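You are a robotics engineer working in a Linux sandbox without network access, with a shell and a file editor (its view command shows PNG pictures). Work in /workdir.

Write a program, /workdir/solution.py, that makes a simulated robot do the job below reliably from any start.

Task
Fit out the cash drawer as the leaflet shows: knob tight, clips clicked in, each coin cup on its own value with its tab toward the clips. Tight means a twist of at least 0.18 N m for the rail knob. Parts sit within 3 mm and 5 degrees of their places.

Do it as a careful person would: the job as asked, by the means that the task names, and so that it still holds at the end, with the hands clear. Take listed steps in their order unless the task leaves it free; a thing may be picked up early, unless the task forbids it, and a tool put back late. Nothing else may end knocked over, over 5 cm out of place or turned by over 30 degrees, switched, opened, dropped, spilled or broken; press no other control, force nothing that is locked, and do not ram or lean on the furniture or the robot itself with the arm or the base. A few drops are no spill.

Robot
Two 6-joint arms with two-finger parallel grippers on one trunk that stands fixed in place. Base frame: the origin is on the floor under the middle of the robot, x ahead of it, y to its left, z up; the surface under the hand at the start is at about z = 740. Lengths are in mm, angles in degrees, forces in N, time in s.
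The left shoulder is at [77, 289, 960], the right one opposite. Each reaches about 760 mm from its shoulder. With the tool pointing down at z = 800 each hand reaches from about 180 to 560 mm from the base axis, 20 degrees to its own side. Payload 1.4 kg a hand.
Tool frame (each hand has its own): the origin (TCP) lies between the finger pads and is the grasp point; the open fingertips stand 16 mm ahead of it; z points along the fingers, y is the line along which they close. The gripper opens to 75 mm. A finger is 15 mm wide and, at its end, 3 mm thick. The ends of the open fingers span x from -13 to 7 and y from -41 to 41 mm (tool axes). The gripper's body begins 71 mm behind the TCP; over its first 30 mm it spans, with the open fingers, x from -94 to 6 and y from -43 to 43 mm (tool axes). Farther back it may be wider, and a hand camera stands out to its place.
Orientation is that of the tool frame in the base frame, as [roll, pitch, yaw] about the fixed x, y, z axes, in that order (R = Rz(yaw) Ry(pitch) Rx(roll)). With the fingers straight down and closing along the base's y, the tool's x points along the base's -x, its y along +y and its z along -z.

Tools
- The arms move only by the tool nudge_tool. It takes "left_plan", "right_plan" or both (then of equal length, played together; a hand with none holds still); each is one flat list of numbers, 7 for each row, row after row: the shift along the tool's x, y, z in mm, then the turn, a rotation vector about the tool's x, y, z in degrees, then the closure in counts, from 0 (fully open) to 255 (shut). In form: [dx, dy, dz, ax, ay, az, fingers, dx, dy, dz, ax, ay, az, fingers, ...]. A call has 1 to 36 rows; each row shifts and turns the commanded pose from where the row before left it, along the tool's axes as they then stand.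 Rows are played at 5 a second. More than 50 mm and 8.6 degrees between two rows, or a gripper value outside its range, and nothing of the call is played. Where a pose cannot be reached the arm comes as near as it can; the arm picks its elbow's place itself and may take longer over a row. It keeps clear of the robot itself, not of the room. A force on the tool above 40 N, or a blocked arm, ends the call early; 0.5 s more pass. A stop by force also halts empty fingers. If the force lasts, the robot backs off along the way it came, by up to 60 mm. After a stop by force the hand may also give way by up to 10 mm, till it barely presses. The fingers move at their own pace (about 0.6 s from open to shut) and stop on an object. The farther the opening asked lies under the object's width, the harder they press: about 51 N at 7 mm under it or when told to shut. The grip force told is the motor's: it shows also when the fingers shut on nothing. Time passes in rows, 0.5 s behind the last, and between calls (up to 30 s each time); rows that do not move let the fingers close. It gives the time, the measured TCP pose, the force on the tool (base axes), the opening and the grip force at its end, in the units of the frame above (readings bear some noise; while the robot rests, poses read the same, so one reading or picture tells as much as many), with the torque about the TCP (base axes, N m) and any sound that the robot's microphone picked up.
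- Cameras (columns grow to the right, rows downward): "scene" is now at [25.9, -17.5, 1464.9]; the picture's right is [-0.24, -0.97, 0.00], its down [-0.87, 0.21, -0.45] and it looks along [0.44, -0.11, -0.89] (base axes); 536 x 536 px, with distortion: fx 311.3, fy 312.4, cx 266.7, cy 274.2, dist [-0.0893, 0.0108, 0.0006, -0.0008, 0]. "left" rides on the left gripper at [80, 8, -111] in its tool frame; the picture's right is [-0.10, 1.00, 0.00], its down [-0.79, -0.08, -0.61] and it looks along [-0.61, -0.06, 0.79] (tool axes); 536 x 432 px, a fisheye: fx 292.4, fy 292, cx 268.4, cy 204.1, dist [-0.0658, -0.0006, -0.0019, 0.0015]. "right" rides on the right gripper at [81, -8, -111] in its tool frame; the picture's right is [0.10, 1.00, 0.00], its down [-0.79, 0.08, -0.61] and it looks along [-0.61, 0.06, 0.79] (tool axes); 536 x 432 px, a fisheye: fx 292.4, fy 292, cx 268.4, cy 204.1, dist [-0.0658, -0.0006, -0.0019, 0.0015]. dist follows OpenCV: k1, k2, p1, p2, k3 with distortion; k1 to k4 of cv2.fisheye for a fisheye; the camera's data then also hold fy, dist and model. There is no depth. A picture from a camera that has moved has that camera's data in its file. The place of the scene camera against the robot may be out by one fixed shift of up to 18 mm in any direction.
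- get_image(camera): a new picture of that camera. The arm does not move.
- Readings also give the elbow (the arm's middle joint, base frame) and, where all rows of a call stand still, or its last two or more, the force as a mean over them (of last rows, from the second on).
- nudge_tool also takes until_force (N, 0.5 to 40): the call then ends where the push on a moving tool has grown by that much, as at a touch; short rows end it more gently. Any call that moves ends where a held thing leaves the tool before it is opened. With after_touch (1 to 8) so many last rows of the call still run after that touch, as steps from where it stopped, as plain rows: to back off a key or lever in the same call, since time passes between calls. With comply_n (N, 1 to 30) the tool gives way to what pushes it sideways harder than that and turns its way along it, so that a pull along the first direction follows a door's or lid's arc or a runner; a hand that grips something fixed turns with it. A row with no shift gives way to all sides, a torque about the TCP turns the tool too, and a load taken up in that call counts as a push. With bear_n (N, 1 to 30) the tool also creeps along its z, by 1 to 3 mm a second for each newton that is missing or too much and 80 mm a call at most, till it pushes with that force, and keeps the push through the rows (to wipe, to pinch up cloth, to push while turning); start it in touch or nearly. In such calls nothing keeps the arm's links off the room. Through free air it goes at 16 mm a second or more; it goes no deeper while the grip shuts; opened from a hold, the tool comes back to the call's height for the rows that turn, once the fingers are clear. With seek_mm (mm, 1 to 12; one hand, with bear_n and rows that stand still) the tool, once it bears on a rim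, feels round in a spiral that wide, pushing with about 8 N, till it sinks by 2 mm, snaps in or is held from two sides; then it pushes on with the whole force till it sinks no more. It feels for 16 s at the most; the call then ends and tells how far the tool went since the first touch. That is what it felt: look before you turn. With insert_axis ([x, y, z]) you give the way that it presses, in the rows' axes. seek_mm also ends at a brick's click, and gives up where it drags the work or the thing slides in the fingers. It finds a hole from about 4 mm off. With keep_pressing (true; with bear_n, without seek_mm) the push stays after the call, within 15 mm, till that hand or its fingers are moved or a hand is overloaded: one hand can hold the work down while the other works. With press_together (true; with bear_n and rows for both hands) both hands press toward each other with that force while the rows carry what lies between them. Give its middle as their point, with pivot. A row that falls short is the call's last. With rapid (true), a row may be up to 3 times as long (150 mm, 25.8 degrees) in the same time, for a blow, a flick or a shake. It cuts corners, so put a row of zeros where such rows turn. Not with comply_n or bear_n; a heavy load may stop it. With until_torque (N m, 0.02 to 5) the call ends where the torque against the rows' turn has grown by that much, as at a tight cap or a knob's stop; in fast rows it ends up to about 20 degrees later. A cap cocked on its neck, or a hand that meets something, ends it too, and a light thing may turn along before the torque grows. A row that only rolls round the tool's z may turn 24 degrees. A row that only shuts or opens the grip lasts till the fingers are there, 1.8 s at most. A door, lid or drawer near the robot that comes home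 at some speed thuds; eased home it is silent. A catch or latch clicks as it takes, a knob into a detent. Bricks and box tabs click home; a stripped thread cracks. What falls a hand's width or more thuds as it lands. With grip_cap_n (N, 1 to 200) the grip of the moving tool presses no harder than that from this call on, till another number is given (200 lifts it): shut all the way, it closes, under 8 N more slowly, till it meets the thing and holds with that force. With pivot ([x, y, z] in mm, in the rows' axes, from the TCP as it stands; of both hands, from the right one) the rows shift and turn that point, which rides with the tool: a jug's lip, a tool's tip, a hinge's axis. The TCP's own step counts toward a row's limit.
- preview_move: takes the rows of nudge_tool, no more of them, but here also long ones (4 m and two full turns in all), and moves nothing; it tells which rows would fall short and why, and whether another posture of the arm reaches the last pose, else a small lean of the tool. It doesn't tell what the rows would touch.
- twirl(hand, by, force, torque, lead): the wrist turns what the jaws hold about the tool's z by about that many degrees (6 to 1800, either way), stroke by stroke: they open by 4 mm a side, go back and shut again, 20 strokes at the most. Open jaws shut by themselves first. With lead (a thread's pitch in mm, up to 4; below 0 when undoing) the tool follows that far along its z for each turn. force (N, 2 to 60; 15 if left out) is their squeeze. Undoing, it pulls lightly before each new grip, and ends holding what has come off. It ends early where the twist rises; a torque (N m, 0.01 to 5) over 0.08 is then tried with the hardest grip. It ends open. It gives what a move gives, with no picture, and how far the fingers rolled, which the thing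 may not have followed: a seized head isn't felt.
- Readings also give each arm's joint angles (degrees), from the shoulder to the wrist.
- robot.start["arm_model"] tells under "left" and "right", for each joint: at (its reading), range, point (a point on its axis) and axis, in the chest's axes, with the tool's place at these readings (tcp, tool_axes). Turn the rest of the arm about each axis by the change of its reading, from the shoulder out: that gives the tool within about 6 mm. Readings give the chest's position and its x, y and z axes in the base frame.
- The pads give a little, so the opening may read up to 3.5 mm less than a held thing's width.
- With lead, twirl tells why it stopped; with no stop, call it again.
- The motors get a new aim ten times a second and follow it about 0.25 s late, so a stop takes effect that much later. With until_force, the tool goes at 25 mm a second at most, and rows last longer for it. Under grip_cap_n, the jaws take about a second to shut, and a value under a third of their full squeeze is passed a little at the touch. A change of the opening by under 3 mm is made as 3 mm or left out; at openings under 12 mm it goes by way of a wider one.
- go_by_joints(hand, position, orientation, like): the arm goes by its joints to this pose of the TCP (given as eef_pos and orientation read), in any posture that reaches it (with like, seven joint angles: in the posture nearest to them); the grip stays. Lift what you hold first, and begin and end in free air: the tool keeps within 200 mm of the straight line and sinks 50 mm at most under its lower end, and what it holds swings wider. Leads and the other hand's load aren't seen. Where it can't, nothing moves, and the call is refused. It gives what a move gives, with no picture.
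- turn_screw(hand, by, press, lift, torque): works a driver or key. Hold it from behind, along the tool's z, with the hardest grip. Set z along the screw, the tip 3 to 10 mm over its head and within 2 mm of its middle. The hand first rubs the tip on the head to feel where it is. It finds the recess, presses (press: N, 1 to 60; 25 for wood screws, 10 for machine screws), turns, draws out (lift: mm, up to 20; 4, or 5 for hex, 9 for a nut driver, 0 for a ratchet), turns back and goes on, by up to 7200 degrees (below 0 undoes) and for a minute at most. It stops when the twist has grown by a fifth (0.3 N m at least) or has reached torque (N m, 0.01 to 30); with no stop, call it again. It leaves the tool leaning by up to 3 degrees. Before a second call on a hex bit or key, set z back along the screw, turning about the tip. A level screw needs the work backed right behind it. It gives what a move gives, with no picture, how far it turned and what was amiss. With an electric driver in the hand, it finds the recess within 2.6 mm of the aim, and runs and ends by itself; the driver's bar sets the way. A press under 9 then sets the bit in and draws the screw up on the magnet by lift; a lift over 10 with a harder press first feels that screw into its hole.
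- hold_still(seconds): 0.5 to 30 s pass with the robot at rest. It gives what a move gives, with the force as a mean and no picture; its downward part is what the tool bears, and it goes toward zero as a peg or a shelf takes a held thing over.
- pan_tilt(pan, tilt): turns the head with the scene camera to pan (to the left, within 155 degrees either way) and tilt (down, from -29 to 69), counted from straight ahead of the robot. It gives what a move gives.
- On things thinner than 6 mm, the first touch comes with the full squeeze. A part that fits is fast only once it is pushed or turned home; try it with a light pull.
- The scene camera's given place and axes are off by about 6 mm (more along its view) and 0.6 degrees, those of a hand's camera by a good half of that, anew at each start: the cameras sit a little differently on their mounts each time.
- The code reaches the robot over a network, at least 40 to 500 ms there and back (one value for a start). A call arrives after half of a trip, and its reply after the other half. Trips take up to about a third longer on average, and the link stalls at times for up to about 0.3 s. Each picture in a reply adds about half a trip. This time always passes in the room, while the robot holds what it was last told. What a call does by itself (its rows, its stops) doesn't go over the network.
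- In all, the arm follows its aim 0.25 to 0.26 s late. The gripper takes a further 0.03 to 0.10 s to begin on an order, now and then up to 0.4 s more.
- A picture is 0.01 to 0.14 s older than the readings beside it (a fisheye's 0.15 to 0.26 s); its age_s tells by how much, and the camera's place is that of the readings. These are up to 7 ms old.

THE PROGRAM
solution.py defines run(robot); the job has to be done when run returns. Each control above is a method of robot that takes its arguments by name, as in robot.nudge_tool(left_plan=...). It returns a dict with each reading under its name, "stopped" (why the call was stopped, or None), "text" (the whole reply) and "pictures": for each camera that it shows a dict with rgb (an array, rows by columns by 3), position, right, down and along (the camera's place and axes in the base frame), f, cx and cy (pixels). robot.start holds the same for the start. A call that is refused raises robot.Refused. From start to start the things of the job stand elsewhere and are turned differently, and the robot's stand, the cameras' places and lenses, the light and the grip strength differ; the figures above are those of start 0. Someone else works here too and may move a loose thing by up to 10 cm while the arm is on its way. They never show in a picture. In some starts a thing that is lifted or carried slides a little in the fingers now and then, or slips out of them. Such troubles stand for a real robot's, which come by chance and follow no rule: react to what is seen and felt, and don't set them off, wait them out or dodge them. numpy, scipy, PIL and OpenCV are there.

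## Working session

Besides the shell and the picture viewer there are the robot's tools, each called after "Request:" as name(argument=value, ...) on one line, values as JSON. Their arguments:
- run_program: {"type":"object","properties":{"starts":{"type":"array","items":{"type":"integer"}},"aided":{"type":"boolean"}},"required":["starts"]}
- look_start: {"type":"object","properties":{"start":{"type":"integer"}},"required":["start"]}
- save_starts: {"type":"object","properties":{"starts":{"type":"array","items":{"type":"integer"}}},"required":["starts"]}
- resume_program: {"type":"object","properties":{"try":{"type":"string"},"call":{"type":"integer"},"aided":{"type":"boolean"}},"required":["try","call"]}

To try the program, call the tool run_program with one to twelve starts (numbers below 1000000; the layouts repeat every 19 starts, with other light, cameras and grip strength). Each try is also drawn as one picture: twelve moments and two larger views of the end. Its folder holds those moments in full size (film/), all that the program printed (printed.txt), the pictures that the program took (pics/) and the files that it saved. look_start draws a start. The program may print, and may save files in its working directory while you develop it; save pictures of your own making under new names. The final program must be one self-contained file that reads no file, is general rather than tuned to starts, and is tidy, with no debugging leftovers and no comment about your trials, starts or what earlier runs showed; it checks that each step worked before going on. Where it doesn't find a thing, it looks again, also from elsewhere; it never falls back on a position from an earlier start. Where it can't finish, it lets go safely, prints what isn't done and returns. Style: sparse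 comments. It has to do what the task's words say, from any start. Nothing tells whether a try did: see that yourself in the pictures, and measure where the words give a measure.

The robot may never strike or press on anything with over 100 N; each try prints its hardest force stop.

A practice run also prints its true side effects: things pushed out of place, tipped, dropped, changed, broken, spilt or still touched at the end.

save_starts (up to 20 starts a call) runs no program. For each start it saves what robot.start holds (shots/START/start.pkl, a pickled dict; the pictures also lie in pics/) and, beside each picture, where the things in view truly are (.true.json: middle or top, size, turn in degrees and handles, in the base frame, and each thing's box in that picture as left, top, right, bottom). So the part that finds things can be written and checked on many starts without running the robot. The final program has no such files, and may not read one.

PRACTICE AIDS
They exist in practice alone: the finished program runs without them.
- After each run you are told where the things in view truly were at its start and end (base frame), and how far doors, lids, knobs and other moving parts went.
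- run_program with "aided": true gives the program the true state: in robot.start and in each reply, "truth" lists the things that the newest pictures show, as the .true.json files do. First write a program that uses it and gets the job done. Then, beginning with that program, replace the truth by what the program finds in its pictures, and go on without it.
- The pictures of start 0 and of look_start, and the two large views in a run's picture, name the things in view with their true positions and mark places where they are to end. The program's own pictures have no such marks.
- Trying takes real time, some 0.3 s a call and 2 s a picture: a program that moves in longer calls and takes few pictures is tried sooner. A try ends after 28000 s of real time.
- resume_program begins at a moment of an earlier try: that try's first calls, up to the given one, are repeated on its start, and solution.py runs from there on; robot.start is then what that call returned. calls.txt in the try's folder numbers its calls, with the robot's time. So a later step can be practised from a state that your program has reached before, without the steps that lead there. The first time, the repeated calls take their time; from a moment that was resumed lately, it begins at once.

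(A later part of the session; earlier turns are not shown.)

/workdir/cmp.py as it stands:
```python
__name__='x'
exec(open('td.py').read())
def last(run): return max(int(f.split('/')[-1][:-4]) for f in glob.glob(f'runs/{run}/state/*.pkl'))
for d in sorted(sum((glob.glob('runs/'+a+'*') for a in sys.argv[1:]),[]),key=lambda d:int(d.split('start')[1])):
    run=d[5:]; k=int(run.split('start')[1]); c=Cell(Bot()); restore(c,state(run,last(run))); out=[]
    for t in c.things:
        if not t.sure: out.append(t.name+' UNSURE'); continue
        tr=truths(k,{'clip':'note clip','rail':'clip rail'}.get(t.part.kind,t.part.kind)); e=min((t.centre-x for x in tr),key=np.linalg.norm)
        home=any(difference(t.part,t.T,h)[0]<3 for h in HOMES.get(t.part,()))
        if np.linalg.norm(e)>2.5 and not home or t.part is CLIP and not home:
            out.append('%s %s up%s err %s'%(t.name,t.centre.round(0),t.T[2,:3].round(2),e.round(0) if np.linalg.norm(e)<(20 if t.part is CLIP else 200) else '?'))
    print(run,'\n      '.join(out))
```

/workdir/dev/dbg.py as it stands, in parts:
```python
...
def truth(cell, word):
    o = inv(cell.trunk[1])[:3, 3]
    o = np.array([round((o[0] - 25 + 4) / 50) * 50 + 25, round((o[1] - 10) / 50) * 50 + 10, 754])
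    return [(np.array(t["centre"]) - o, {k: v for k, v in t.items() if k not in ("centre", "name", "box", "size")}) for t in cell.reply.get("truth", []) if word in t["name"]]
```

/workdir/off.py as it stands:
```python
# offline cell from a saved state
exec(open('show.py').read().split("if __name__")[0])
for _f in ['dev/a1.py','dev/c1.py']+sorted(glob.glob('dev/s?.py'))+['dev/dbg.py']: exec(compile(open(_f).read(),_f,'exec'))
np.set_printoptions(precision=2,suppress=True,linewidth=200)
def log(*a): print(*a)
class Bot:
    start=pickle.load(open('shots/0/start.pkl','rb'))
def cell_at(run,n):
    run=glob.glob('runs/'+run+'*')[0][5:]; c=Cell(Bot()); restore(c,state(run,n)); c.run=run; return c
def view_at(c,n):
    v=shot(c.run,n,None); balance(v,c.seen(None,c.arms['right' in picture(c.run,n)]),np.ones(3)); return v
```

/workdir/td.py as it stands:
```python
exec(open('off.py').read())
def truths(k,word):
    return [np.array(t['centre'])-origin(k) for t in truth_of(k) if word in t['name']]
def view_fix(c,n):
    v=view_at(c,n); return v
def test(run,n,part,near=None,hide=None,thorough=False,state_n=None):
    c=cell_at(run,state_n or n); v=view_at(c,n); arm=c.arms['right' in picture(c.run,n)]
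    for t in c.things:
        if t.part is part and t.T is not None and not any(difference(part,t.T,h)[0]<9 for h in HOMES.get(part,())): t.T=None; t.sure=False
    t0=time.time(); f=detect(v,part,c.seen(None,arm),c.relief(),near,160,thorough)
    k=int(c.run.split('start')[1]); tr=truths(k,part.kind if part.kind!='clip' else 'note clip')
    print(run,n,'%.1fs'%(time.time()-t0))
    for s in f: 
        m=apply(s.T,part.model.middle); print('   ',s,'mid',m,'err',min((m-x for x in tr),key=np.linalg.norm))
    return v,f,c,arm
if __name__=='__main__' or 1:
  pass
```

```bash
cd /workdir && python cmp.py 024; grep "clip" runs/024_start9/log.txt | grep -v "home" | cut -c1-150 | tail -22
```

```text
024_start4 clip [125. 198.   9.] up[-0.02 -1.   -0.01] err ?
      clip [182.  41.   1.] up[ 0.14 -0.99  0.1 ] err [ 3. -3. -4.]
      red cup [ 161. -346.   11.] up[ 0.03  0.01 -1.  ] err [ -0.   1. -15.]
024_start9 clip [170.  31.   3.] up[-0.16 -0.99 -0.04] err ?
      grey cup [ -82. -438.   22.] up[ 0.02 -0.36  0.93] err [ 1.  3. -2.]
024_start10 clip [ 54. 235.  10.] up[-0.01 -1.   -0.01] err [ 0.  1. -0.]
      clip [139. 179.   5.] up[-0.35 -0.88  0.31] err [-0. -0. -1.]
      clip [-60. 186.  10.] up[-0.02 -1.   -0.01] err ?
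024_start12 white cup [ 157. -432.   18.] up[-0.01 -0.05  1.  ] err [ 6. -1. -8.]
024_start15 clip [ 97. 305.  10.] up[-0.   -1.   -0.02] err [ 1. -0. -0.]
      yellow cup [   7. -443.   22.] up[0.05 0.3  0.95] err [ 2.  0. -1.]
024_start16 
024_start17 clip [ 17. 244.   9.] up[-0.01 -1.   -0.01] err ?
024_start18 
24 #15 detect clip
68 #31 glimpse clip
75 #35 sweep clip <0.15 sup0.29 n51 col0.54 bl0.34 sh0.26 [136.8  71.2  14.5] r[-77.3 -57.1  55.6]>
96 #41 sweep clip <0.53 sup0.30 n118 col0.78 bl0.20 sh0.79 [195.7  -9.   -4.6] r[-37.2   0.8 174.1]>
99 #43 track clip <0.52 sup0.27 n173 col0.77 bl0.16 sh0.81 [195.7  -6.8  -4.6] r[-36.9   1.3 172.5]>
99 #43 detect clip <0.52 sup0.27 n173 col0.77 bl0.16 sh0.81 [195.7  -6.8  -4.6] r[-36.9   1.3 172.5]> <0.53 sup0.26 n173 col0.79 bl0.15 sh0.82 [195.9 
106 #45 track clip <0.45 sup0.16 n131 col0.77 bl0.15 sh0.91 [195.   -4.4  -4.8] r[-37.1   1.5 171.9]>
106 #45 detect clip <0.45 sup0.16 n131 col0.77 bl0.15 sh0.91 [195.   -4.4  -4.8] r[-37.1   1.5 171.9]> <0.42 sup0.19 n170 col0.71 bl0.19 sh0.97 [200.5
147 #59 sweep clip <0.49 sup0.51 n22 col0.52 bl0.19 sh0.66 [187.8 -11.   -4.8] r[-19.8  62.3  31.5]>
153 #61 track clip <0.23 sup0.15 n218 col0.41 bl0.22 sh1.00 [188.3  -4.3  -4.6] r[-21.5  61.6  34.7]>
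153 #61 detect clip <0.23 sup0.15 n218 col0.41 bl0.22 sh1.00 [188.3  -4.3  -4.6] r[-21.5  61.6  34.7]> <0.40 sup0.18 n121 col0.71 bl0.23 sh1.00 [192.3
157 #63 track clip <0.14 sup0.10 n212 col0.40 bl0.37 sh1.00 [189.   -9.6  -4.7] r[-20.4  62.   32.7]>
157 #63 detect clip <0.14 sup0.10 n212 col0.40 bl0.37 sh1.00 [189.   -9.6  -4.7] r[-20.4  62.   32.7]> <0.81 sup0.56 n128 col0.88 bl0.09 sh0.82 [185.8
168 #65 THING clip True [135.7 255.9  47.7] r[ 0.1 -2.1 -0.1]
168 #65 THING clip True [135.4 344.2  47.7] r[ 0.  -2.1 -0.3]
168 #65 THING clip True [135.4 300.2  47.7] r[ 0.4 -1.8  0.1]
168 #65 THING clip True [185.8  -4.3  -3.2] r[-65.9  72.4 -58.6]
```

```bash
cd /workdir; cat mk.sh; wc -l dev/*.py
```

```text
#!/bin/bash
cd /workdir/dev; cat k0.py k1.py v0.py k2.py glyph.py m0.py m1.py p0.py g0.py a1.py c1.py $(ls s?.py 2>/dev/null) dbg.py "$@" > ../solution.py; cd ..; python -m py_compile solution.py
    54 dev/a0.py
   205 dev/a1.py
    26 dev/base0.py
   240 dev/c1.py
    81 dev/dbg.py
    14 dev/e1.py
    26 dev/e2.py
    31 dev/e3.py
    35 dev/e4.py
    55 dev/e5.py
    23 dev/e6.py
    21 dev/e7.py
     8 dev/e8.py
   216 dev/g0.py
    26 dev/glyph.py
   122 dev/k0.py
    66 dev/k1.py
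    71 dev/k2.py
   131 dev/m0.py
    43 dev/m1.py
   351 dev/p0.py
   137 dev/s1.py
    94 dev/s2.py
   342 dev/v0.py
  2418 total
```

```bash
cd /workdir; cat dev/k0.py dev/k1.py dev/v0.py dev/k2.py
```

```text
import functools
import math
import time
import numpy as np
import cv2
from scipy.optimize import linprog, nnls
from scipy.spatial.transform import Rotation

X, Y, Z = np.eye(3)
DOWN = np.diag([-1.0, 1.0, -1.0])


def rot(v):
    return cv2.Rodrigues(np.radians(np.asarray(v, float)))[0]


def rotvec(R):
    return Rotation.from_matrix(R).as_rotvec(degrees=True)


def rx(a):
    c, s = math.cos(math.radians(a)), math.sin(math.radians(a))
    return np.array([[1, 0, 0], [0, c, -s], [0, s, c]])


def ry(a):
    c, s = math.cos(math.radians(a)), math.sin(math.radians(a))
    return np.array([[c, 0, s], [0, 1, 0], [-s, 0, c]])


def rz(a):
    c, s = math.cos(math.radians(a)), math.sin(math.radians(a))
    return np.array([[c, -s, 0], [s, c, 0], [0, 0, 1]])


def pose(p=(0, 0, 0), R=None):
    T = np.eye(4)
    T[:3, 3] = p
    if R is not None:
        T[:3, :3] = R
    return T


def inv(T):
    return pose(-T[:3, :3].T @ T[:3, 3], T[:3, :3].T)


def apply(T, P):
    return np.asarray(P, float) @ T[:3, :3].T + T[:3, 3]


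def shifted(T, d):
    T = T.copy()
    T[..., :3, 3] += d
    return T


def unit(v):
    return np.asarray(v, float) / np.linalg.norm(v)


def wrap(a):
    return (a + 180.0) % 360.0 - 180.0


def heading(v):
    return math.degrees(math.atan2(v[1], v[0]))


def gap_between(A, B):
    c = (np.trace(A[:3, :3].T @ B[:3, :3]) - 1) / 2
    return float(np.linalg.norm(A[:3, 3] - B[:3, 3])), math.degrees(math.acos(max(-1, min(1, c))))


def blend(A, B, t):
    return pose(A[:3, 3] + t * (B[:3, 3] - A[:3, 3]), A[:3, :3] @ rot(t * rotvec(A[:3, :3].T @ B[:3, :3])))


def hand_down(yaw=0.0, pitch=0.0, roll=0.0):
    """Fingers down; the camera looks toward yaw, and pitch swings the fingertips that way."""
    return rz(yaw) @ ry(-pitch) @ rx(roll) @ DOWN


UPPER, FORE, FORE_RISE, WRIST = 264.0, 245.0, 60.0, 74.0
TCP_FROM_WRIST = np.array([44.0, 0.0, 166.3])
LOW = np.array([-140.0, -88, 2, -88, -88, -118])
HIGH = np.array([140.0, 118, 175, 88, 88, 118])


def forward(side, q):
    """q: base yaw, shoulder, elbow, wrist pitch, wrist yaw, roll, alike for both arms."""
    R0 = rz(q[0])
    p = np.array([60.0, 300.0 * side, 960.0]) + R0 @ (20 * X + ry(q[1]) @ (UPPER * Z))
    p = p + R0 @ ry(q[1] + q[2] - 90) @ np.array([FORE, 0, FORE_RISE])
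    R = R0 @ ry(q[1] + q[2] + q[3] - 180)
    p = p - R @ (WRIST * Z)
    R = R @ rx(q[4]) @ rz(q[5]) @ DOWN
    return pose(p + R @ TCP_FROM_WRIST, R)


def inverse(side, T):
    """Joint angles for one tool pose or an array of them; NaN where the arm is too short."""
    R = T[..., :3, :3]
    w = T[..., :3, 3] - R @ TCP_FROM_WRIST - (60.0, 300.0 * side, 960.0)
    yaw = np.arctan2(w[..., 1], w[..., 0])
    c, s = np.cos(yaw)[..., None], np.sin(yaw)[..., None]
    ahead, across = c * R[..., 0, :] + s * R[..., 1, :], c * R[..., 1, :] - s * R[..., 0, :]
    lean = np.arctan2(-ahead[..., 2], -R[..., 2, 2])
    sway, roll = np.arcsin(np.clip(across[..., 2], -1, 1)), np.arctan2(-across[..., 0], across[..., 1])
    r, h = np.hypot(w[..., 0], w[..., 1]) - 20 + WRIST * np.sin(lean), w[..., 2] + WRIST * np.cos(lean)
    fore = math.hypot(FORE, FORE_RISE)
    c = (r * r + h * h - UPPER ** 2 - fore ** 2) / (2 * UPPER * fore)
    bend = np.arccos(np.where(np.abs(c) < 1, c, np.nan))
    shoulder = np.arctan2(r, h) - np.arctan2(fore * np.sin(bend), UPPER + fore * np.cos(bend))
    elbow = bend + math.atan2(FORE_RISE, FORE)
    return wrap(np.degrees(np.stack([yaw, shoulder, elbow, lean + np.pi - shoulder - elbow, sway, roll], -1)))


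def slack(q):
    """Degrees left to the nearest joint limit or to the stretched elbow; below 0 is out of reach."""
    least = np.minimum(np.minimum(q - LOW, HIGH - q).min(-1), (q[..., 2] - 26) / 2)
    return np.where(np.isnan(least), -99.0, least)


class View:
    """A picture with its lens and the pose of its camera (x right, y down, z ahead)."""

    def __init__(self, data):
        self.rgb = np.ascontiguousarray(data["rgb"], dtype=np.uint8)
        self.height, self.width = self.rgb.shape[:2]
        self.f = np.array([data["f"], data.get("fy", data["f"])], float)
        self.centre = np.array([data["cx"], data["cy"]], float)
        self.dist = list(data.get("dist", [])) + [0.0] * 5
        self.fisheye = data.get("model") == "fisheye"
        u, _, vt = np.linalg.svd(np.array([data["right"], data["down"], data["along"]], float).T)
        self.T = pose(data["position"], u @ vt)
        self.smooth = self.rgb.astype(np.float32)
        self.gradients = {}

    def slopes(self, blur):
        if blur not in self.gradients:
            soft = cv2.GaussianBlur(self.smooth, (0, 0), blur)
            self.gradients[blur] = [cv2.Sobel(soft, -1, dx, 1 - dx, scale=1 / 8) for dx in (1, 0)]
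        return self.gradients[blur]

    def pixels(self, C):
        """Pixels of points given in the camera's frame."""
        k = self.dist
        if self.fisheye:
            r = np.hypot(C[..., 0], C[..., 1]) + 1e-9
            a = np.arctan2(r, C[..., 2])
            s = np.minimum(a, 1.4) ** 2
            m = C[..., :2] * (a * (1 + s * (k[0] + s * (k[1] + s * (k[2] + s * k[3])))) / r)[..., None]
        else:
            z = np.maximum(C[..., 2], 1.0)
            x, y = C[..., 0] / z, C[..., 1] / z
            s = np.minimum(x * x + y * y, 2.5)
            g = 1 + s * (k[0] + s * (k[1] + s * k[4]))
            m = np.stack([x * g + 2 * k[2] * x * y + k[3] * (s + 2 * x * x),
                          y * g + k[2] * (s + 2 * y * y) + 2 * k[3] * x * y], -1)
        return m * self.f + self.centre

    def project(self, P):
        return self.pixels(apply(inv(self.T), P))

    def rays(self, uv):
        """Directions in the base frame of the rays through these pixels."""
        m = (np.asarray(uv, float) - self.centre) / self.f
        guess = m.copy()
        for _ in range(12):
            if self.fisheye:
                a = np.linalg.norm(guess, axis=-1, keepdims=True) + 1e-9
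                C = np.concatenate([guess / a * np.sin(a), np.cos(a)], -1)
            else:
                C = np.concatenate([guess, np.ones_like(guess[..., :1])], -1)
            guess = guess + m - (self.pixels(C) - self.centre) / self.f
        return (C / np.linalg.norm(C, axis=-1, keepdims=True)) @ self.T[:3, :3].T

    def at_height(self, uv, z):
        d = self.rays(uv)
        return self.T[:3, 3] + d * ((z - self.T[2, 3]) / np.minimum(d[..., 2:], -1e-3))

    def inside(self, uv, margin=3):
        ok = (uv[..., 0] > margin) & (uv[..., 0] < self.width - 1 - margin)
        ok &= (uv[..., 1] > margin) & (uv[..., 1] < self.height - 1 - margin)
        if self.fisheye:
            ok &= np.linalg.norm(uv - self.centre, axis=-1) < 268 - margin
        return ok


PAINTS = {
    "room": (110, 100, 90), "table": (205, 175, 120), "mat": (122, 142, 163), "wood": (165, 130, 78),
    "drawer": (62, 62, 66), "hole": (22, 24, 28), "front": (195, 195, 190), "print": (205, 205, 200),
    "divider": (160, 163, 170), "steel": (135, 135, 135), "clip": (62, 112, 195), "knob": (190, 38, 42),
    "hand": (62, 62, 62), "paper": (215, 210, 205),
    "white": (215, 215, 215), "grey": (125, 127, 132), "red": (175, 32, 40), "blue": (40, 75, 160),
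    "orange": (205, 105, 35), "green": (30, 115, 50), "yellow": (205, 180, 35), "purple": (100, 55, 165),
}
PAINT = {name: i for i, name in enumerate(PAINTS)}
COLOURS = np.array(list(PAINTS.values()), float)
CREASE, ROUND, PRINTED, UNSEEN = range(4)


class Model:
    """Convex solids and printed outlines, with the edges that a picture of them shows."""

    def __init__(self):
        self.solids, self.lines = [], []

    def loft(self, lower, upper, paint, edges=True):
        a, b = np.array(lower, float), np.array(upper, float)
        a2, b2 = np.roll(a, -1, 0), np.roll(b, -1, 0)
        middle = (a.mean(0) + b.mean(0)) / 2
        normals = np.vstack([np.cross(b2 - a, b - a2), np.cross(a, a2).sum(0), np.cross(b, b2).sum(0)])
        points = np.vstack([(a + a2 + b + b2) / 4, a.mean(0), b.mean(0)])
        normals /= np.linalg.norm(normals, axis=1, keepdims=True)
        normals *= np.sign(((points - middle) * normals).sum(1))[:, None]
        self.solids.append((np.c_[normals, (normals * points).sum(1)], np.vstack([a, b]), PAINT[paint]))
        if edges:
            for i in range(len(a)):
                for p, q, other in ((a[i], a2[i], -2), (b[i], b2[i], -1), (a[i], b[i], (i - 1) % len(a))):
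                    kind = ROUND if normals[i] @ normals[other] > 0.7 else CREASE
                    self.lines.append([*p, *q, *normals[i], *normals[other], kind, 0])
        return self

    def prism(self, corners, z0, z1, paint, edges=True):
        return self.loft([(x, y, z0) for x, y in corners], [(x, y, z1) for x, y in corners], paint, edges)

    def box(self, x0, x1, y0, y1, z0, z1, paint, edges=True):
        return self.prism([(x0, y0), (x1, y0), (x1, y1), (x0, y1)], z0, z1, paint, edges)

    def rod(self, a, b, radius, paint, sides=12):
        axis = unit(np.subtract(b, a))
        u = unit(np.cross(axis, X if abs(axis[0]) < 0.8 else Y))
        t = np.arange(sides)[:, None] * 2 * np.pi / sides
        ring = (np.cos(t) * u + np.sin(t) * np.cross(axis, u)) * (1 + 3.3 / sides ** 2)
        return self.loft(a + radius * ring, b + radius * ring, paint)

    def outline(self, points, normal, paint):
        """A patch of paint on a face; its corners run anticlockwise, seen from outside."""
        points = np.array(points, float)
        for p, q in zip(points, np.roll(points, -1, 0)):
            self.lines.append([*p, *q, *normal, *np.cross(normal, unit(q - p)), PRINTED, PAINT[paint]])
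        return self

    def done(self, step=3.0):
        self.planes = [s[0].astype(np.float32) for s in self.solids]
        self.paints = np.array([s[2] for s in self.solids])
        self.lo = np.array([s[1].min(0) for s in self.solids])
        self.hi = np.array([s[1].max(0) for s in self.solids])
        self.corners = np.vstack([s[1] for s in self.solids])
        self.middle = (self.lo.min(0) + self.hi.max(0)) / 2
        self.radius = np.linalg.norm(self.corners - self.middle, axis=1).max()
        self.lines = L = np.array(self.lines, float).reshape(-1, 14)
        counts = np.maximum(1, np.ceil(np.linalg.norm(L[:, 3:6] - L[:, :3], axis=1) / 12)).astype(int)
        self.piece = np.repeat(np.arange(len(L)), counts)
        self.span = 1.0 / counts[self.piece]
        self.begin = (np.arange(len(self.piece)) - np.repeat(np.cumsum(counts) - counts, counts)) * self.span
        counts = np.ceil(np.linalg.norm(L[:, 3:6] - L[:, :3], axis=1) / step).astype(int) * (L[:, 12] != PRINTED)
        along = self.along(np.repeat(np.arange(len(L)), counts), np.concatenate([np.arange(n) / max(n, 1) for n in counts]))
        points = np.vstack([self.corners, along])
        self.points = points[np.unique(np.round(points / (0.5 * step)), axis=0, return_index=True)[1]]
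        self.faces, self.firsts = np.vstack(self.planes), np.cumsum([0] + [len(p) for p in self.planes[:-1]])
        self.bounds = self.lo.min(0), self.hi.max(0)
        return self

    def distance(self, P, upto):
        """About the least distance of the points from the solids, at most upto."""
        P = P[((P > self.bounds[0] - upto) & (P < self.bounds[1] + upto)).all(1)].astype(np.float32)
        if not len(P):
            return upto
        return min(upto, float(np.maximum.reduceat(self.faces[:, :3] @ P.T - self.faces[:, 3:], self.firsts).min()))

    def along(self, line, t):
        return self.lines[line, :3] + t[:, None] * (self.lines[line, 3:6] - self.lines[line, :3])

    def cast(self, origin, rays):
        """Distance, paint and normal of the first surface that each ray meets."""
        depth, paint, normal = np.full(len(rays), np.inf), np.zeros(len(rays), int), np.zeros((len(rays), 3))
        to_middle = self.middle - origin
        near = np.flatnonzero(to_middle @ to_middle - np.maximum(rays @ to_middle, 0) ** 2 < self.radius ** 2)
        if not len(near):
            return depth, paint, normal
        d = rays[near].astype(np.float32)
        step = 1 / np.where(np.abs(d) < 1e-7, 1e-7, d)
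        enter, leave = np.float32(0), np.float32(np.inf)
        for k in range(3):
            t0 = np.outer((self.lo[:, k] - origin[k]).astype(np.float32), step[:, k])
            t1 = np.outer((self.hi[:, k] - origin[k]).astype(np.float32), step[:, k])
            enter, leave = np.maximum(enter, np.minimum(t0, t1)), np.minimum(leave, np.maximum(t0, t1))
        met = enter <= leave
        for s in np.flatnonzero(met.any(1)):
            i = np.flatnonzero(met[s])
            planes = self.planes[s]
            rate = d[i] @ planes[:, :3].T
            t = (planes[:, 3] - planes[:, :3] @ origin) / np.where(np.abs(rate) < 1e-7, 1e-7, rate)
            entries = np.where(rate <= -1e-7, t, -np.inf)
            face, first = entries.argmax(1), entries.max(1)
            hit = (first <= np.where(rate > -1e-7, t, np.inf).min(1)) & (first > 0) & (first < depth[near[i]])
            j = near[i[hit]]
            depth[j], paint[j], normal[j] = first[hit], self.paints[s], planes[face[hit], :3]
        return depth, paint, normal


def cast(bodies, origin, rays):
    """bodies: (model, pose) pairs."""
    depth, paint, normal = np.full(len(rays), 1e6), np.zeros(len(rays), int), np.zeros((len(rays), 3))
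    for model, T in bodies:
        d, p, n = model.cast(apply(inv(T), origin), rays @ T[:3, :3])
        nearer = d < depth
        depth[nearer], paint[nearer], normal[nearer] = d[nearer], p[nearer], n[nearer] @ T[:3, :3].T
    return depth, paint, normal


def clearance(bodies, others, upto=8.0):
    """About the least distance between two sets of bodies, at most upto; below 0 they overlap."""
    for model, T in bodies:
        middle = apply(T, model.middle)
        for other, U in others:
            local = (middle - U[:3, 3]) @ U[:3, :3]
            outside = np.maximum(np.maximum(other.lo - local, local - other.hi), 0)
            if (outside ** 2).sum(1).min() < (model.radius + upto) ** 2:
                M = inv(U) @ T
                upto = other.distance(apply(M, model.points), upto)
                upto = model.distance(apply(inv(M), other.points), upto)
                if upto < -1:
                    return upto
    return upto


class Edges:
    """Sample points on the edges of some bodies that a view shows, with the change of colour expected there."""

    def __init__(self, view, bodies, others, spacing=6.0, margin=4.0, most=900):
        eye, parts = view.T[:3, 3], []
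        for index, (model, T) in enumerate(bodies):
            local = apply(inv(T), eye)
            L = model.lines[model.piece]
            sight = model.along(model.piece, model.begin + model.span / 2) - local
            far = np.linalg.norm(sight, axis=1)
            front1, front2 = (sight * L[:, 6:9]).sum(1) < 0, (sight * L[:, 9:12]).sum(1) < 0
            kind = L[:, 12]
            seen = np.where(kind == CREASE, front1 | front2, np.where(kind == ROUND, front1 != front2, front1))
            seen &= (kind != PRINTED) | ((sight * L[:, 6:9]).sum(1) < -0.25 * far)
            length = np.linalg.norm(np.cross(L[:, 3:6] - L[:, :3], sight), axis=1) * model.span / far ** 2 * view.f[0]
            counts = (np.minimum(length, 80) / spacing + (np.arange(len(L)) * 0.618) % 1).astype(int) * seen
            k = np.repeat(np.arange(len(L)), counts)
            t = (np.arange(len(k)) - np.repeat(np.cumsum(counts) - counts, counts) + 0.5) / counts[k]
            line, t = model.piece[k], model.begin[k] + t * model.span[k]
            along = L[k, 3:6] - L[k, :3]
            reach = np.minimum(length[k] / model.span[k] / 3, spacing / 3)
            parts.append(np.c_[apply(T, model.along(line, t)), along @ T[:3, :3].T, L[k, 9:12] @ T[:3, :3].T,
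                               L[k, 12:14], reach, line, t, np.full(len(k), index)])
        S = np.vstack(parts)
        S = S[view.inside(view.project(S[:, :3]), 5) & ((S[:, :3] - eye) @ view.T[:3, 2] > 10)]
        if len(S) > 3 * most:
            S = S[np.linspace(0, len(S) - 1, 3 * most).astype(int)]
        P, n = S[:, :3], len(S)
        far = np.linalg.norm(P - eye, axis=1)
        sight = (P - eye) / far[:, None]
        across = np.cross(sight, S[:, 3:6])
        across /= np.linalg.norm(across, axis=1, keepdims=True) + 1e-9
        printed = S[:, 9] == PRINTED
        across[printed & ((across * S[:, 6:9]).sum(1) < 0)] *= -1

        def probe(among, offsets):
            rays = np.vstack([sight + across * np.reshape(o, (-1, 1)) for o in offsets])
            found = cast(among, eye, rays / np.linalg.norm(rays, axis=1, keepdims=True))
            return [f.reshape(len(offsets), n, *f.shape[1:]) for f in found]

        depth, paint, normal = probe(list(bodies) + list(others), (-0.12 / far, 0.12 / far))
        keep = (depth.min(0) > far - 1.5) & (depth.min(0) < far + 1.5)
        if others and margin:
            beside, its_paint, _ = probe(others, (-margin / view.f[0], margin / view.f[0]))
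            keep &= (beside > far - np.where(its_paint == PAINT["hand"], 3, 15)).all(0)
        paint[1, printed] = S[printed, 10]
        alike, level = paint[0] == paint[1], (normal[0] * normal[1]).sum(1) > 0.75
        keep &= ~(alike & level & (np.abs(depth[0] - depth[1]) < 4))
        colour = COLOURS[paint] * (0.72 + 0.28 * normal[..., 2:])
        change = colour[1] - colour[0]
        size = np.linalg.norm(change, axis=1)
        vague = np.isin(paint, (PAINT["room"], PAINT["steel"])).any(0)
        signed = ~vague & np.where(alike, np.abs(normal[0, :, 2] - normal[1, :, 2]) > 0.6, size > 55)
        weight = np.where(alike, np.where(level, 0.3, 0.6), np.where(signed, 1.0, 0.6))
        keep = np.flatnonzero(keep)
        if len(keep) > most:
            keep = keep[np.linspace(0, len(keep) - 1, most).astype(int)]
        self.view, self.P, self.count = view, P[keep], len(keep)
        self.uv = view.project(self.P)
        tangent = view.project(self.P + 0.01 * S[keep, 3:6]) - self.uv
        self.tangent = tangent / (np.linalg.norm(tangent, axis=1, keepdims=True) + 1e-12)
        self.normal = self.tangent[:, ::-1] * (1, -1)
        self.normal *= np.sign(((view.project(self.P + across[keep]) - self.uv) * self.normal).sum(1))[:, None]
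        self.change = (change / (size[:, None] + 1e-9))[keep]
        self.signed, self.weight, self.reach = signed[keep], weight[keep], S[keep, 11]
        self.paint, self.line, self.t, self.body = paint[:, keep], S[keep, 12].astype(int), S[keep, 13], S[keep, 14]
        self.half = np.where(alike, 2.5, 5.0)[keep]

    def strength(self, slope, pick=slice(None)):
        """slope: change of colour across each edge, samples by trials by 3. Gives a response from 0 to 1."""
        toward = np.einsum("nsc,nc->ns", slope, self.change[pick].astype(np.float32))
        size = np.sqrt(np.einsum("nsc,nsc->ns", slope, slope))
        return np.where(self.signed[pick, None], np.maximum(toward * 1.3 - 0.3 * size, 0), size * 0.8)

    def find(self, reach):
        """Offsets and strengths of up to three edges in the picture on each sample's normal."""
        s = np.arange(-reach - 2.5, reach + 2.6, 0.5)
        line = self.uv[:, None] + self.normal[:, None] * s[None, :, None]
        profile = 0
        for k in (-1, -0.33, 0.33, 1):
            at = (line + (self.tangent * self.reach[:, None] * k)[:, None]).astype(np.float32)
            profile = profile + cv2.remap(self.view.smooth, at, None, cv2.INTER_LINEAR, borderMode=cv2.BORDER_REPLICATE)
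        x = np.arange(-4, 5) * 0.5
        kernel = x * np.exp(-x * x / (2 * 0.7 ** 2))
        r = self.strength(cv2.filter2D(profile, -1, (kernel / (kernel @ x) / 4)[None].astype(np.float32)))[:, 4:-4]
        left, mid, right = r[:, :-2], r[:, 1:-1], r[:, 2:]
        offset = s[5:-5] + 0.25 * (left - right) / np.minimum(left - 2 * mid + right, -1e-6)
        mid = np.where((mid > left) & (mid >= right), np.maximum(mid - 1.0, 0), 0)
        best = np.argsort(-mid, 1)[:, :3]
        mid = np.take_along_axis(mid, best, 1)
        return np.take_along_axis(offset, best, 1), mid ** 2 / (mid ** 2 + self.half[:, None] ** 2)

    def motion(self, pivot):
        """Pixel shift of each sample for a shift (mm) and a turn (degrees) of the bodies about the pivot."""
        J = np.stack([self.view.project(self.P + 0.1 * e) - self.uv for e in np.eye(3)], -1) / 0.1
        return np.concatenate([J, np.cross((self.P - pivot)[:, None], J) * (math.pi / 180)], -1)


def twist(x, pivot):
    R = rot(x[3:])
    return pose(pivot - R @ pivot + x[:3], R)


def spread(shift, turn):
    """Root of the covariance for independent shifts and turns."""
    return np.diag(np.r_[np.broadcast_to(shift, 3), np.broadcast_to(turn, 3)].astype(float))


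class Fit:
    """Moves bodies as one till their edges lie on those of the views. scenes: (view, other bodies) pairs."""

    def __init__(self, scenes, bodies, pivot, root, search=True, starts=3, spacing=6.0, margin=4.0):
        self.scenes, self.bodies, self.pivot, self.root = scenes, bodies, np.array(pivot, float), root
        self.spacing, self.margin = spacing, margin
        zero = np.zeros(root.shape[1])
        trials = self.search(zero, starts) if search else [zero]
        if len(trials) > 1:
            trials = [self.refine(z, (5,), 500) for z in trials]
            trials = [max(trials, key=lambda t: t[1] - 0.002 * t[0] @ t[0])[0]]
        self.z, self.support = self.refine(trials[0], (4, 2.5), 900)
        self.move = twist(root @ self.z, self.pivot)
        self.T = self.move @ bodies[0][1]

    def edges(self, z, most):
        M = twist(self.root @ z, self.pivot)
        bodies = [(model, M @ T) for model, T in self.bodies]
        found = [Edges(view, bodies, others, self.spacing, self.margin, most) for view, others in self.scenes]
        return [e for e in found if e.count], self.pivot + self.root[:3] @ z

    def search(self, z, starts):
        edges, pivot = self.edges(z, 260)
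        if not edges:
            return [z]
        motions = [(e.motion(pivot) @ self.root).astype(np.float32) for e in edges]
        J = np.concatenate([np.einsum("nij,ni->nj", m, e.normal) for m, e in zip(motions, edges)])
        _, gain, axes = np.linalg.svd(J / math.sqrt(len(J)), full_matrices=False)
        if gain[0] < 1.0:
            return [z]
        step = 2.0
        while np.prod(2 * np.floor(2.6 * gain / step + 0.3) + 1) > 9000:
            step *= 1.1
        ticks = [np.arange(-int(2.6 * g / step + 0.3), int(2.6 * g / step + 0.3) + 1) * step / max(g, 1e-6) for g in gain]
        grid = np.stack(np.meshgrid(*ticks), -1).reshape(-1, len(gain))
        grid = grid[(grid ** 2).sum(1) < 11]

        def score(trials, blur):
            total = 0
            for e, m in zip(edges, motions):
                at = (e.uv[:, None] + (m @ (trials @ axes).T).transpose(0, 2, 1)).astype(np.float32)
                gx, gy = (cv2.remap(g, at, None, cv2.INTER_NEAREST) for g in e.view.slopes(blur))
                n = e.normal.astype(np.float32)[:, None, None]
                r = e.strength(gx * n[..., 0] + gy * n[..., 1]) * (blur / 1.2)
                total = total + e.weight @ (r / (r + 2 * e.half[:, None]))
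            return total / sum(e.weight.sum() for e in edges) - 0.002 * (trials ** 2).sum(1)

        def distinct(trials, scores, apart, count):
            chosen = []
            for i in np.argsort(-scores)[:400]:
                if len(chosen) < count and all(np.linalg.norm((trials[i] - c) * gain) > apart for c in chosen):
                    chosen.append(trials[i])
            return np.array(chosen)

        best = distinct(grid, score(grid, min(4, max(1, round(step * 0.6)))), 1.5 * step, 4 * starts)
        random = np.random.default_rng(0)
        for size in (0.6 * step, 0.3 * step):
            trials = best[:, None] + random.normal(size=(len(best), 80, len(gain))) * np.minimum(size / (gain + 1e-6), 0.8)
            trials[:, 0] = best
            scores = score(trials.reshape(-1, len(gain)), min(3, max(1, round(size)))).reshape(len(best), -1)
            best, scores = trials[np.arange(len(best)), scores.argmax(1)], scores.max(1)
        good = scores > scores.max() - 0.06
        return list(distinct(best[good], scores[good], 1.2, starts) @ axes)

    def refine(self, z, reaches, most):
        support, self.seen, self.used = 0.0, 0, []
        self.information = np.eye(len(z))
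        for reach in reaches:
            edges, pivot = self.edges(z, most)
            if sum(e.count for e in edges) < 6:
                break
            J = np.concatenate([np.einsum("nij,ni->nj", e.motion(pivot), e.normal) for e in edges]) @ self.root
            offset, strength = (np.concatenate(a) for a in zip(*(e.find(reach) for e in edges)))
            weight = np.concatenate([e.weight for e in edges])
            dz = np.zeros(len(z))
            for width in np.geomspace(reach / 2, 0.8, 7):
                miss = offset - (J @ dz)[:, None]
                like = strength * np.exp(-miss ** 2 / (2 * width ** 2))
                pick = like.argmax(1)[:, None]
                w = like.max(1) * weight
                JW = J.T * w / max(1.0, width) ** 2
                self.information = JW @ J + np.eye(len(z))
                dz = np.linalg.solve(self.information, JW @ np.take_along_axis(offset, pick, 1)[:, 0] - z)
            z = z + dz
            support, self.seen, self.used, self.liked = w.sum() / weight.sum(), len(w), edges, like.max(1)
        return z, support

    def tempered(self, count):
        """The result and its information if the samples are worth only so many independent ones."""
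        share, one = min(1.0, count / max(self.seen, 1)), np.eye(len(self.z))
        information = one + share * (self.information - one)
        return np.linalg.solve(information, share * self.information @ self.z), information


class Posture:
    """Kalman filter for where a hand truly is in the station's frame, given its joint readings.

    State: joint offsets (6), sag of the pitch joints (3), shift and turn of the arm's foot (6),
    of the tool (6), and a rest that holds only near the present pose (6)."""

    SPREAD = np.repeat((0.9, 3.0, 0.3, 11.0, 0.8, 1.2, 0.3, 0.7, 0.15), 3)

    def __init__(self, side, station):
        self.side, self.frame, self.foot = side, inv(station), np.array([60.0, 300.0 * side, 960.0])
        self.state, self.cov, self.last = np.zeros(27), np.diag(self.SPREAD ** 2), None
        self.state[6:9], self.state[13] = (0.3, 0.5, 1.0), -1.0
        self.settle()

    def settle(self):
        self.base, self.tool = self.frame @ twist(self.state[9:15], self.foot), twist(self.state[15:21], np.zeros(3))
        self.from_base, self.from_tool = inv(self.base), inv(self.tool)
        self.rest_turn = rot(self.state[24:27])

    def bend(self, q, T):
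        a, b, c = np.radians((q[..., 0], q[..., 1], q[..., 1] + q[..., 2] - 90))
        weight = T[..., :2, 3] - 110 * T[..., :2, 2] - self.foot[:2]
        lever = weight[..., 0] * np.cos(a) + weight[..., 1] * np.sin(a) - 20
        forearm = lever - UPPER * np.sin(b)
        hand = forearm - FORE * np.cos(c) - FORE_RISE * np.sin(c)
        bend = self.state[:6] + 0 * q
        bend[..., 1:4] += self.state[6:9] * np.stack([lever, forearm, hand], -1) / 300
        return bend

    def true(self, q):
        T = self.base @ forward(self.side, q + self.bend(q, forward(self.side, q))) @ self.tool
        return pose(T[:3, 3] + self.state[21:24], self.rest_turn @ T[:3, :3])

    def joints(self, W):
        """Joint readings at which the hand is truly at W, one pose or an array of them."""
        W = shifted(W, -self.state[21:24])
        W[..., :3, :3] = self.rest_turn.T @ W[..., :3, :3]
        T = self.from_base @ W @ self.from_tool
        q = inverse(self.side, T)
        return q - self.bend(q, T)

    def foresee(self, q):
        """The hand's pose at q, its change with the state, and the root of its covariance."""
        if self.last is not None:
            keep = math.exp(-np.abs(q - self.last).sum() / 60)
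            self.state[21:] *= keep
            self.cov[21:] *= keep
            self.cov[:, 21:] *= keep
            self.cov[21:, 21:] += np.diag(self.SPREAD[21:] ** 2 * (1.05 - keep ** 2))
        self.last, state, H = q, self.state, []
        for step in np.vstack([np.eye(27) * 0.01, np.zeros(27)]):
            self.state = state + step
            self.settle()
            H.append(self.true(q))
        W = H.pop()
        self.H = np.array([np.r_[T[:3, 3] - W[:3, 3], rotvec(T[:3, :3] @ W[:3, :3].T)] for T in H]).T / 0.01
        self.root = np.linalg.cholesky(self.H @ self.cov @ self.H.T)
        return W

    def learn(self, z, information):
        """z: the hand's error in units of the root; information: its inverse covariance, the prior's included."""
        gain = self.cov @ self.H.T @ np.linalg.inv(self.root).T
        self.state = self.state + gain @ z
        self.cov = self.cov - gain @ (np.eye(6) - np.linalg.inv(information)) @ gain.T
        self.settle()

    def doubt(self, shift, turn):
        """Allows for a station that may have slid."""
        self.cov[9:15, 9:15] += np.diag((shift, shift, 0.2, 0.02, 0.02, turn)) ** 2
```

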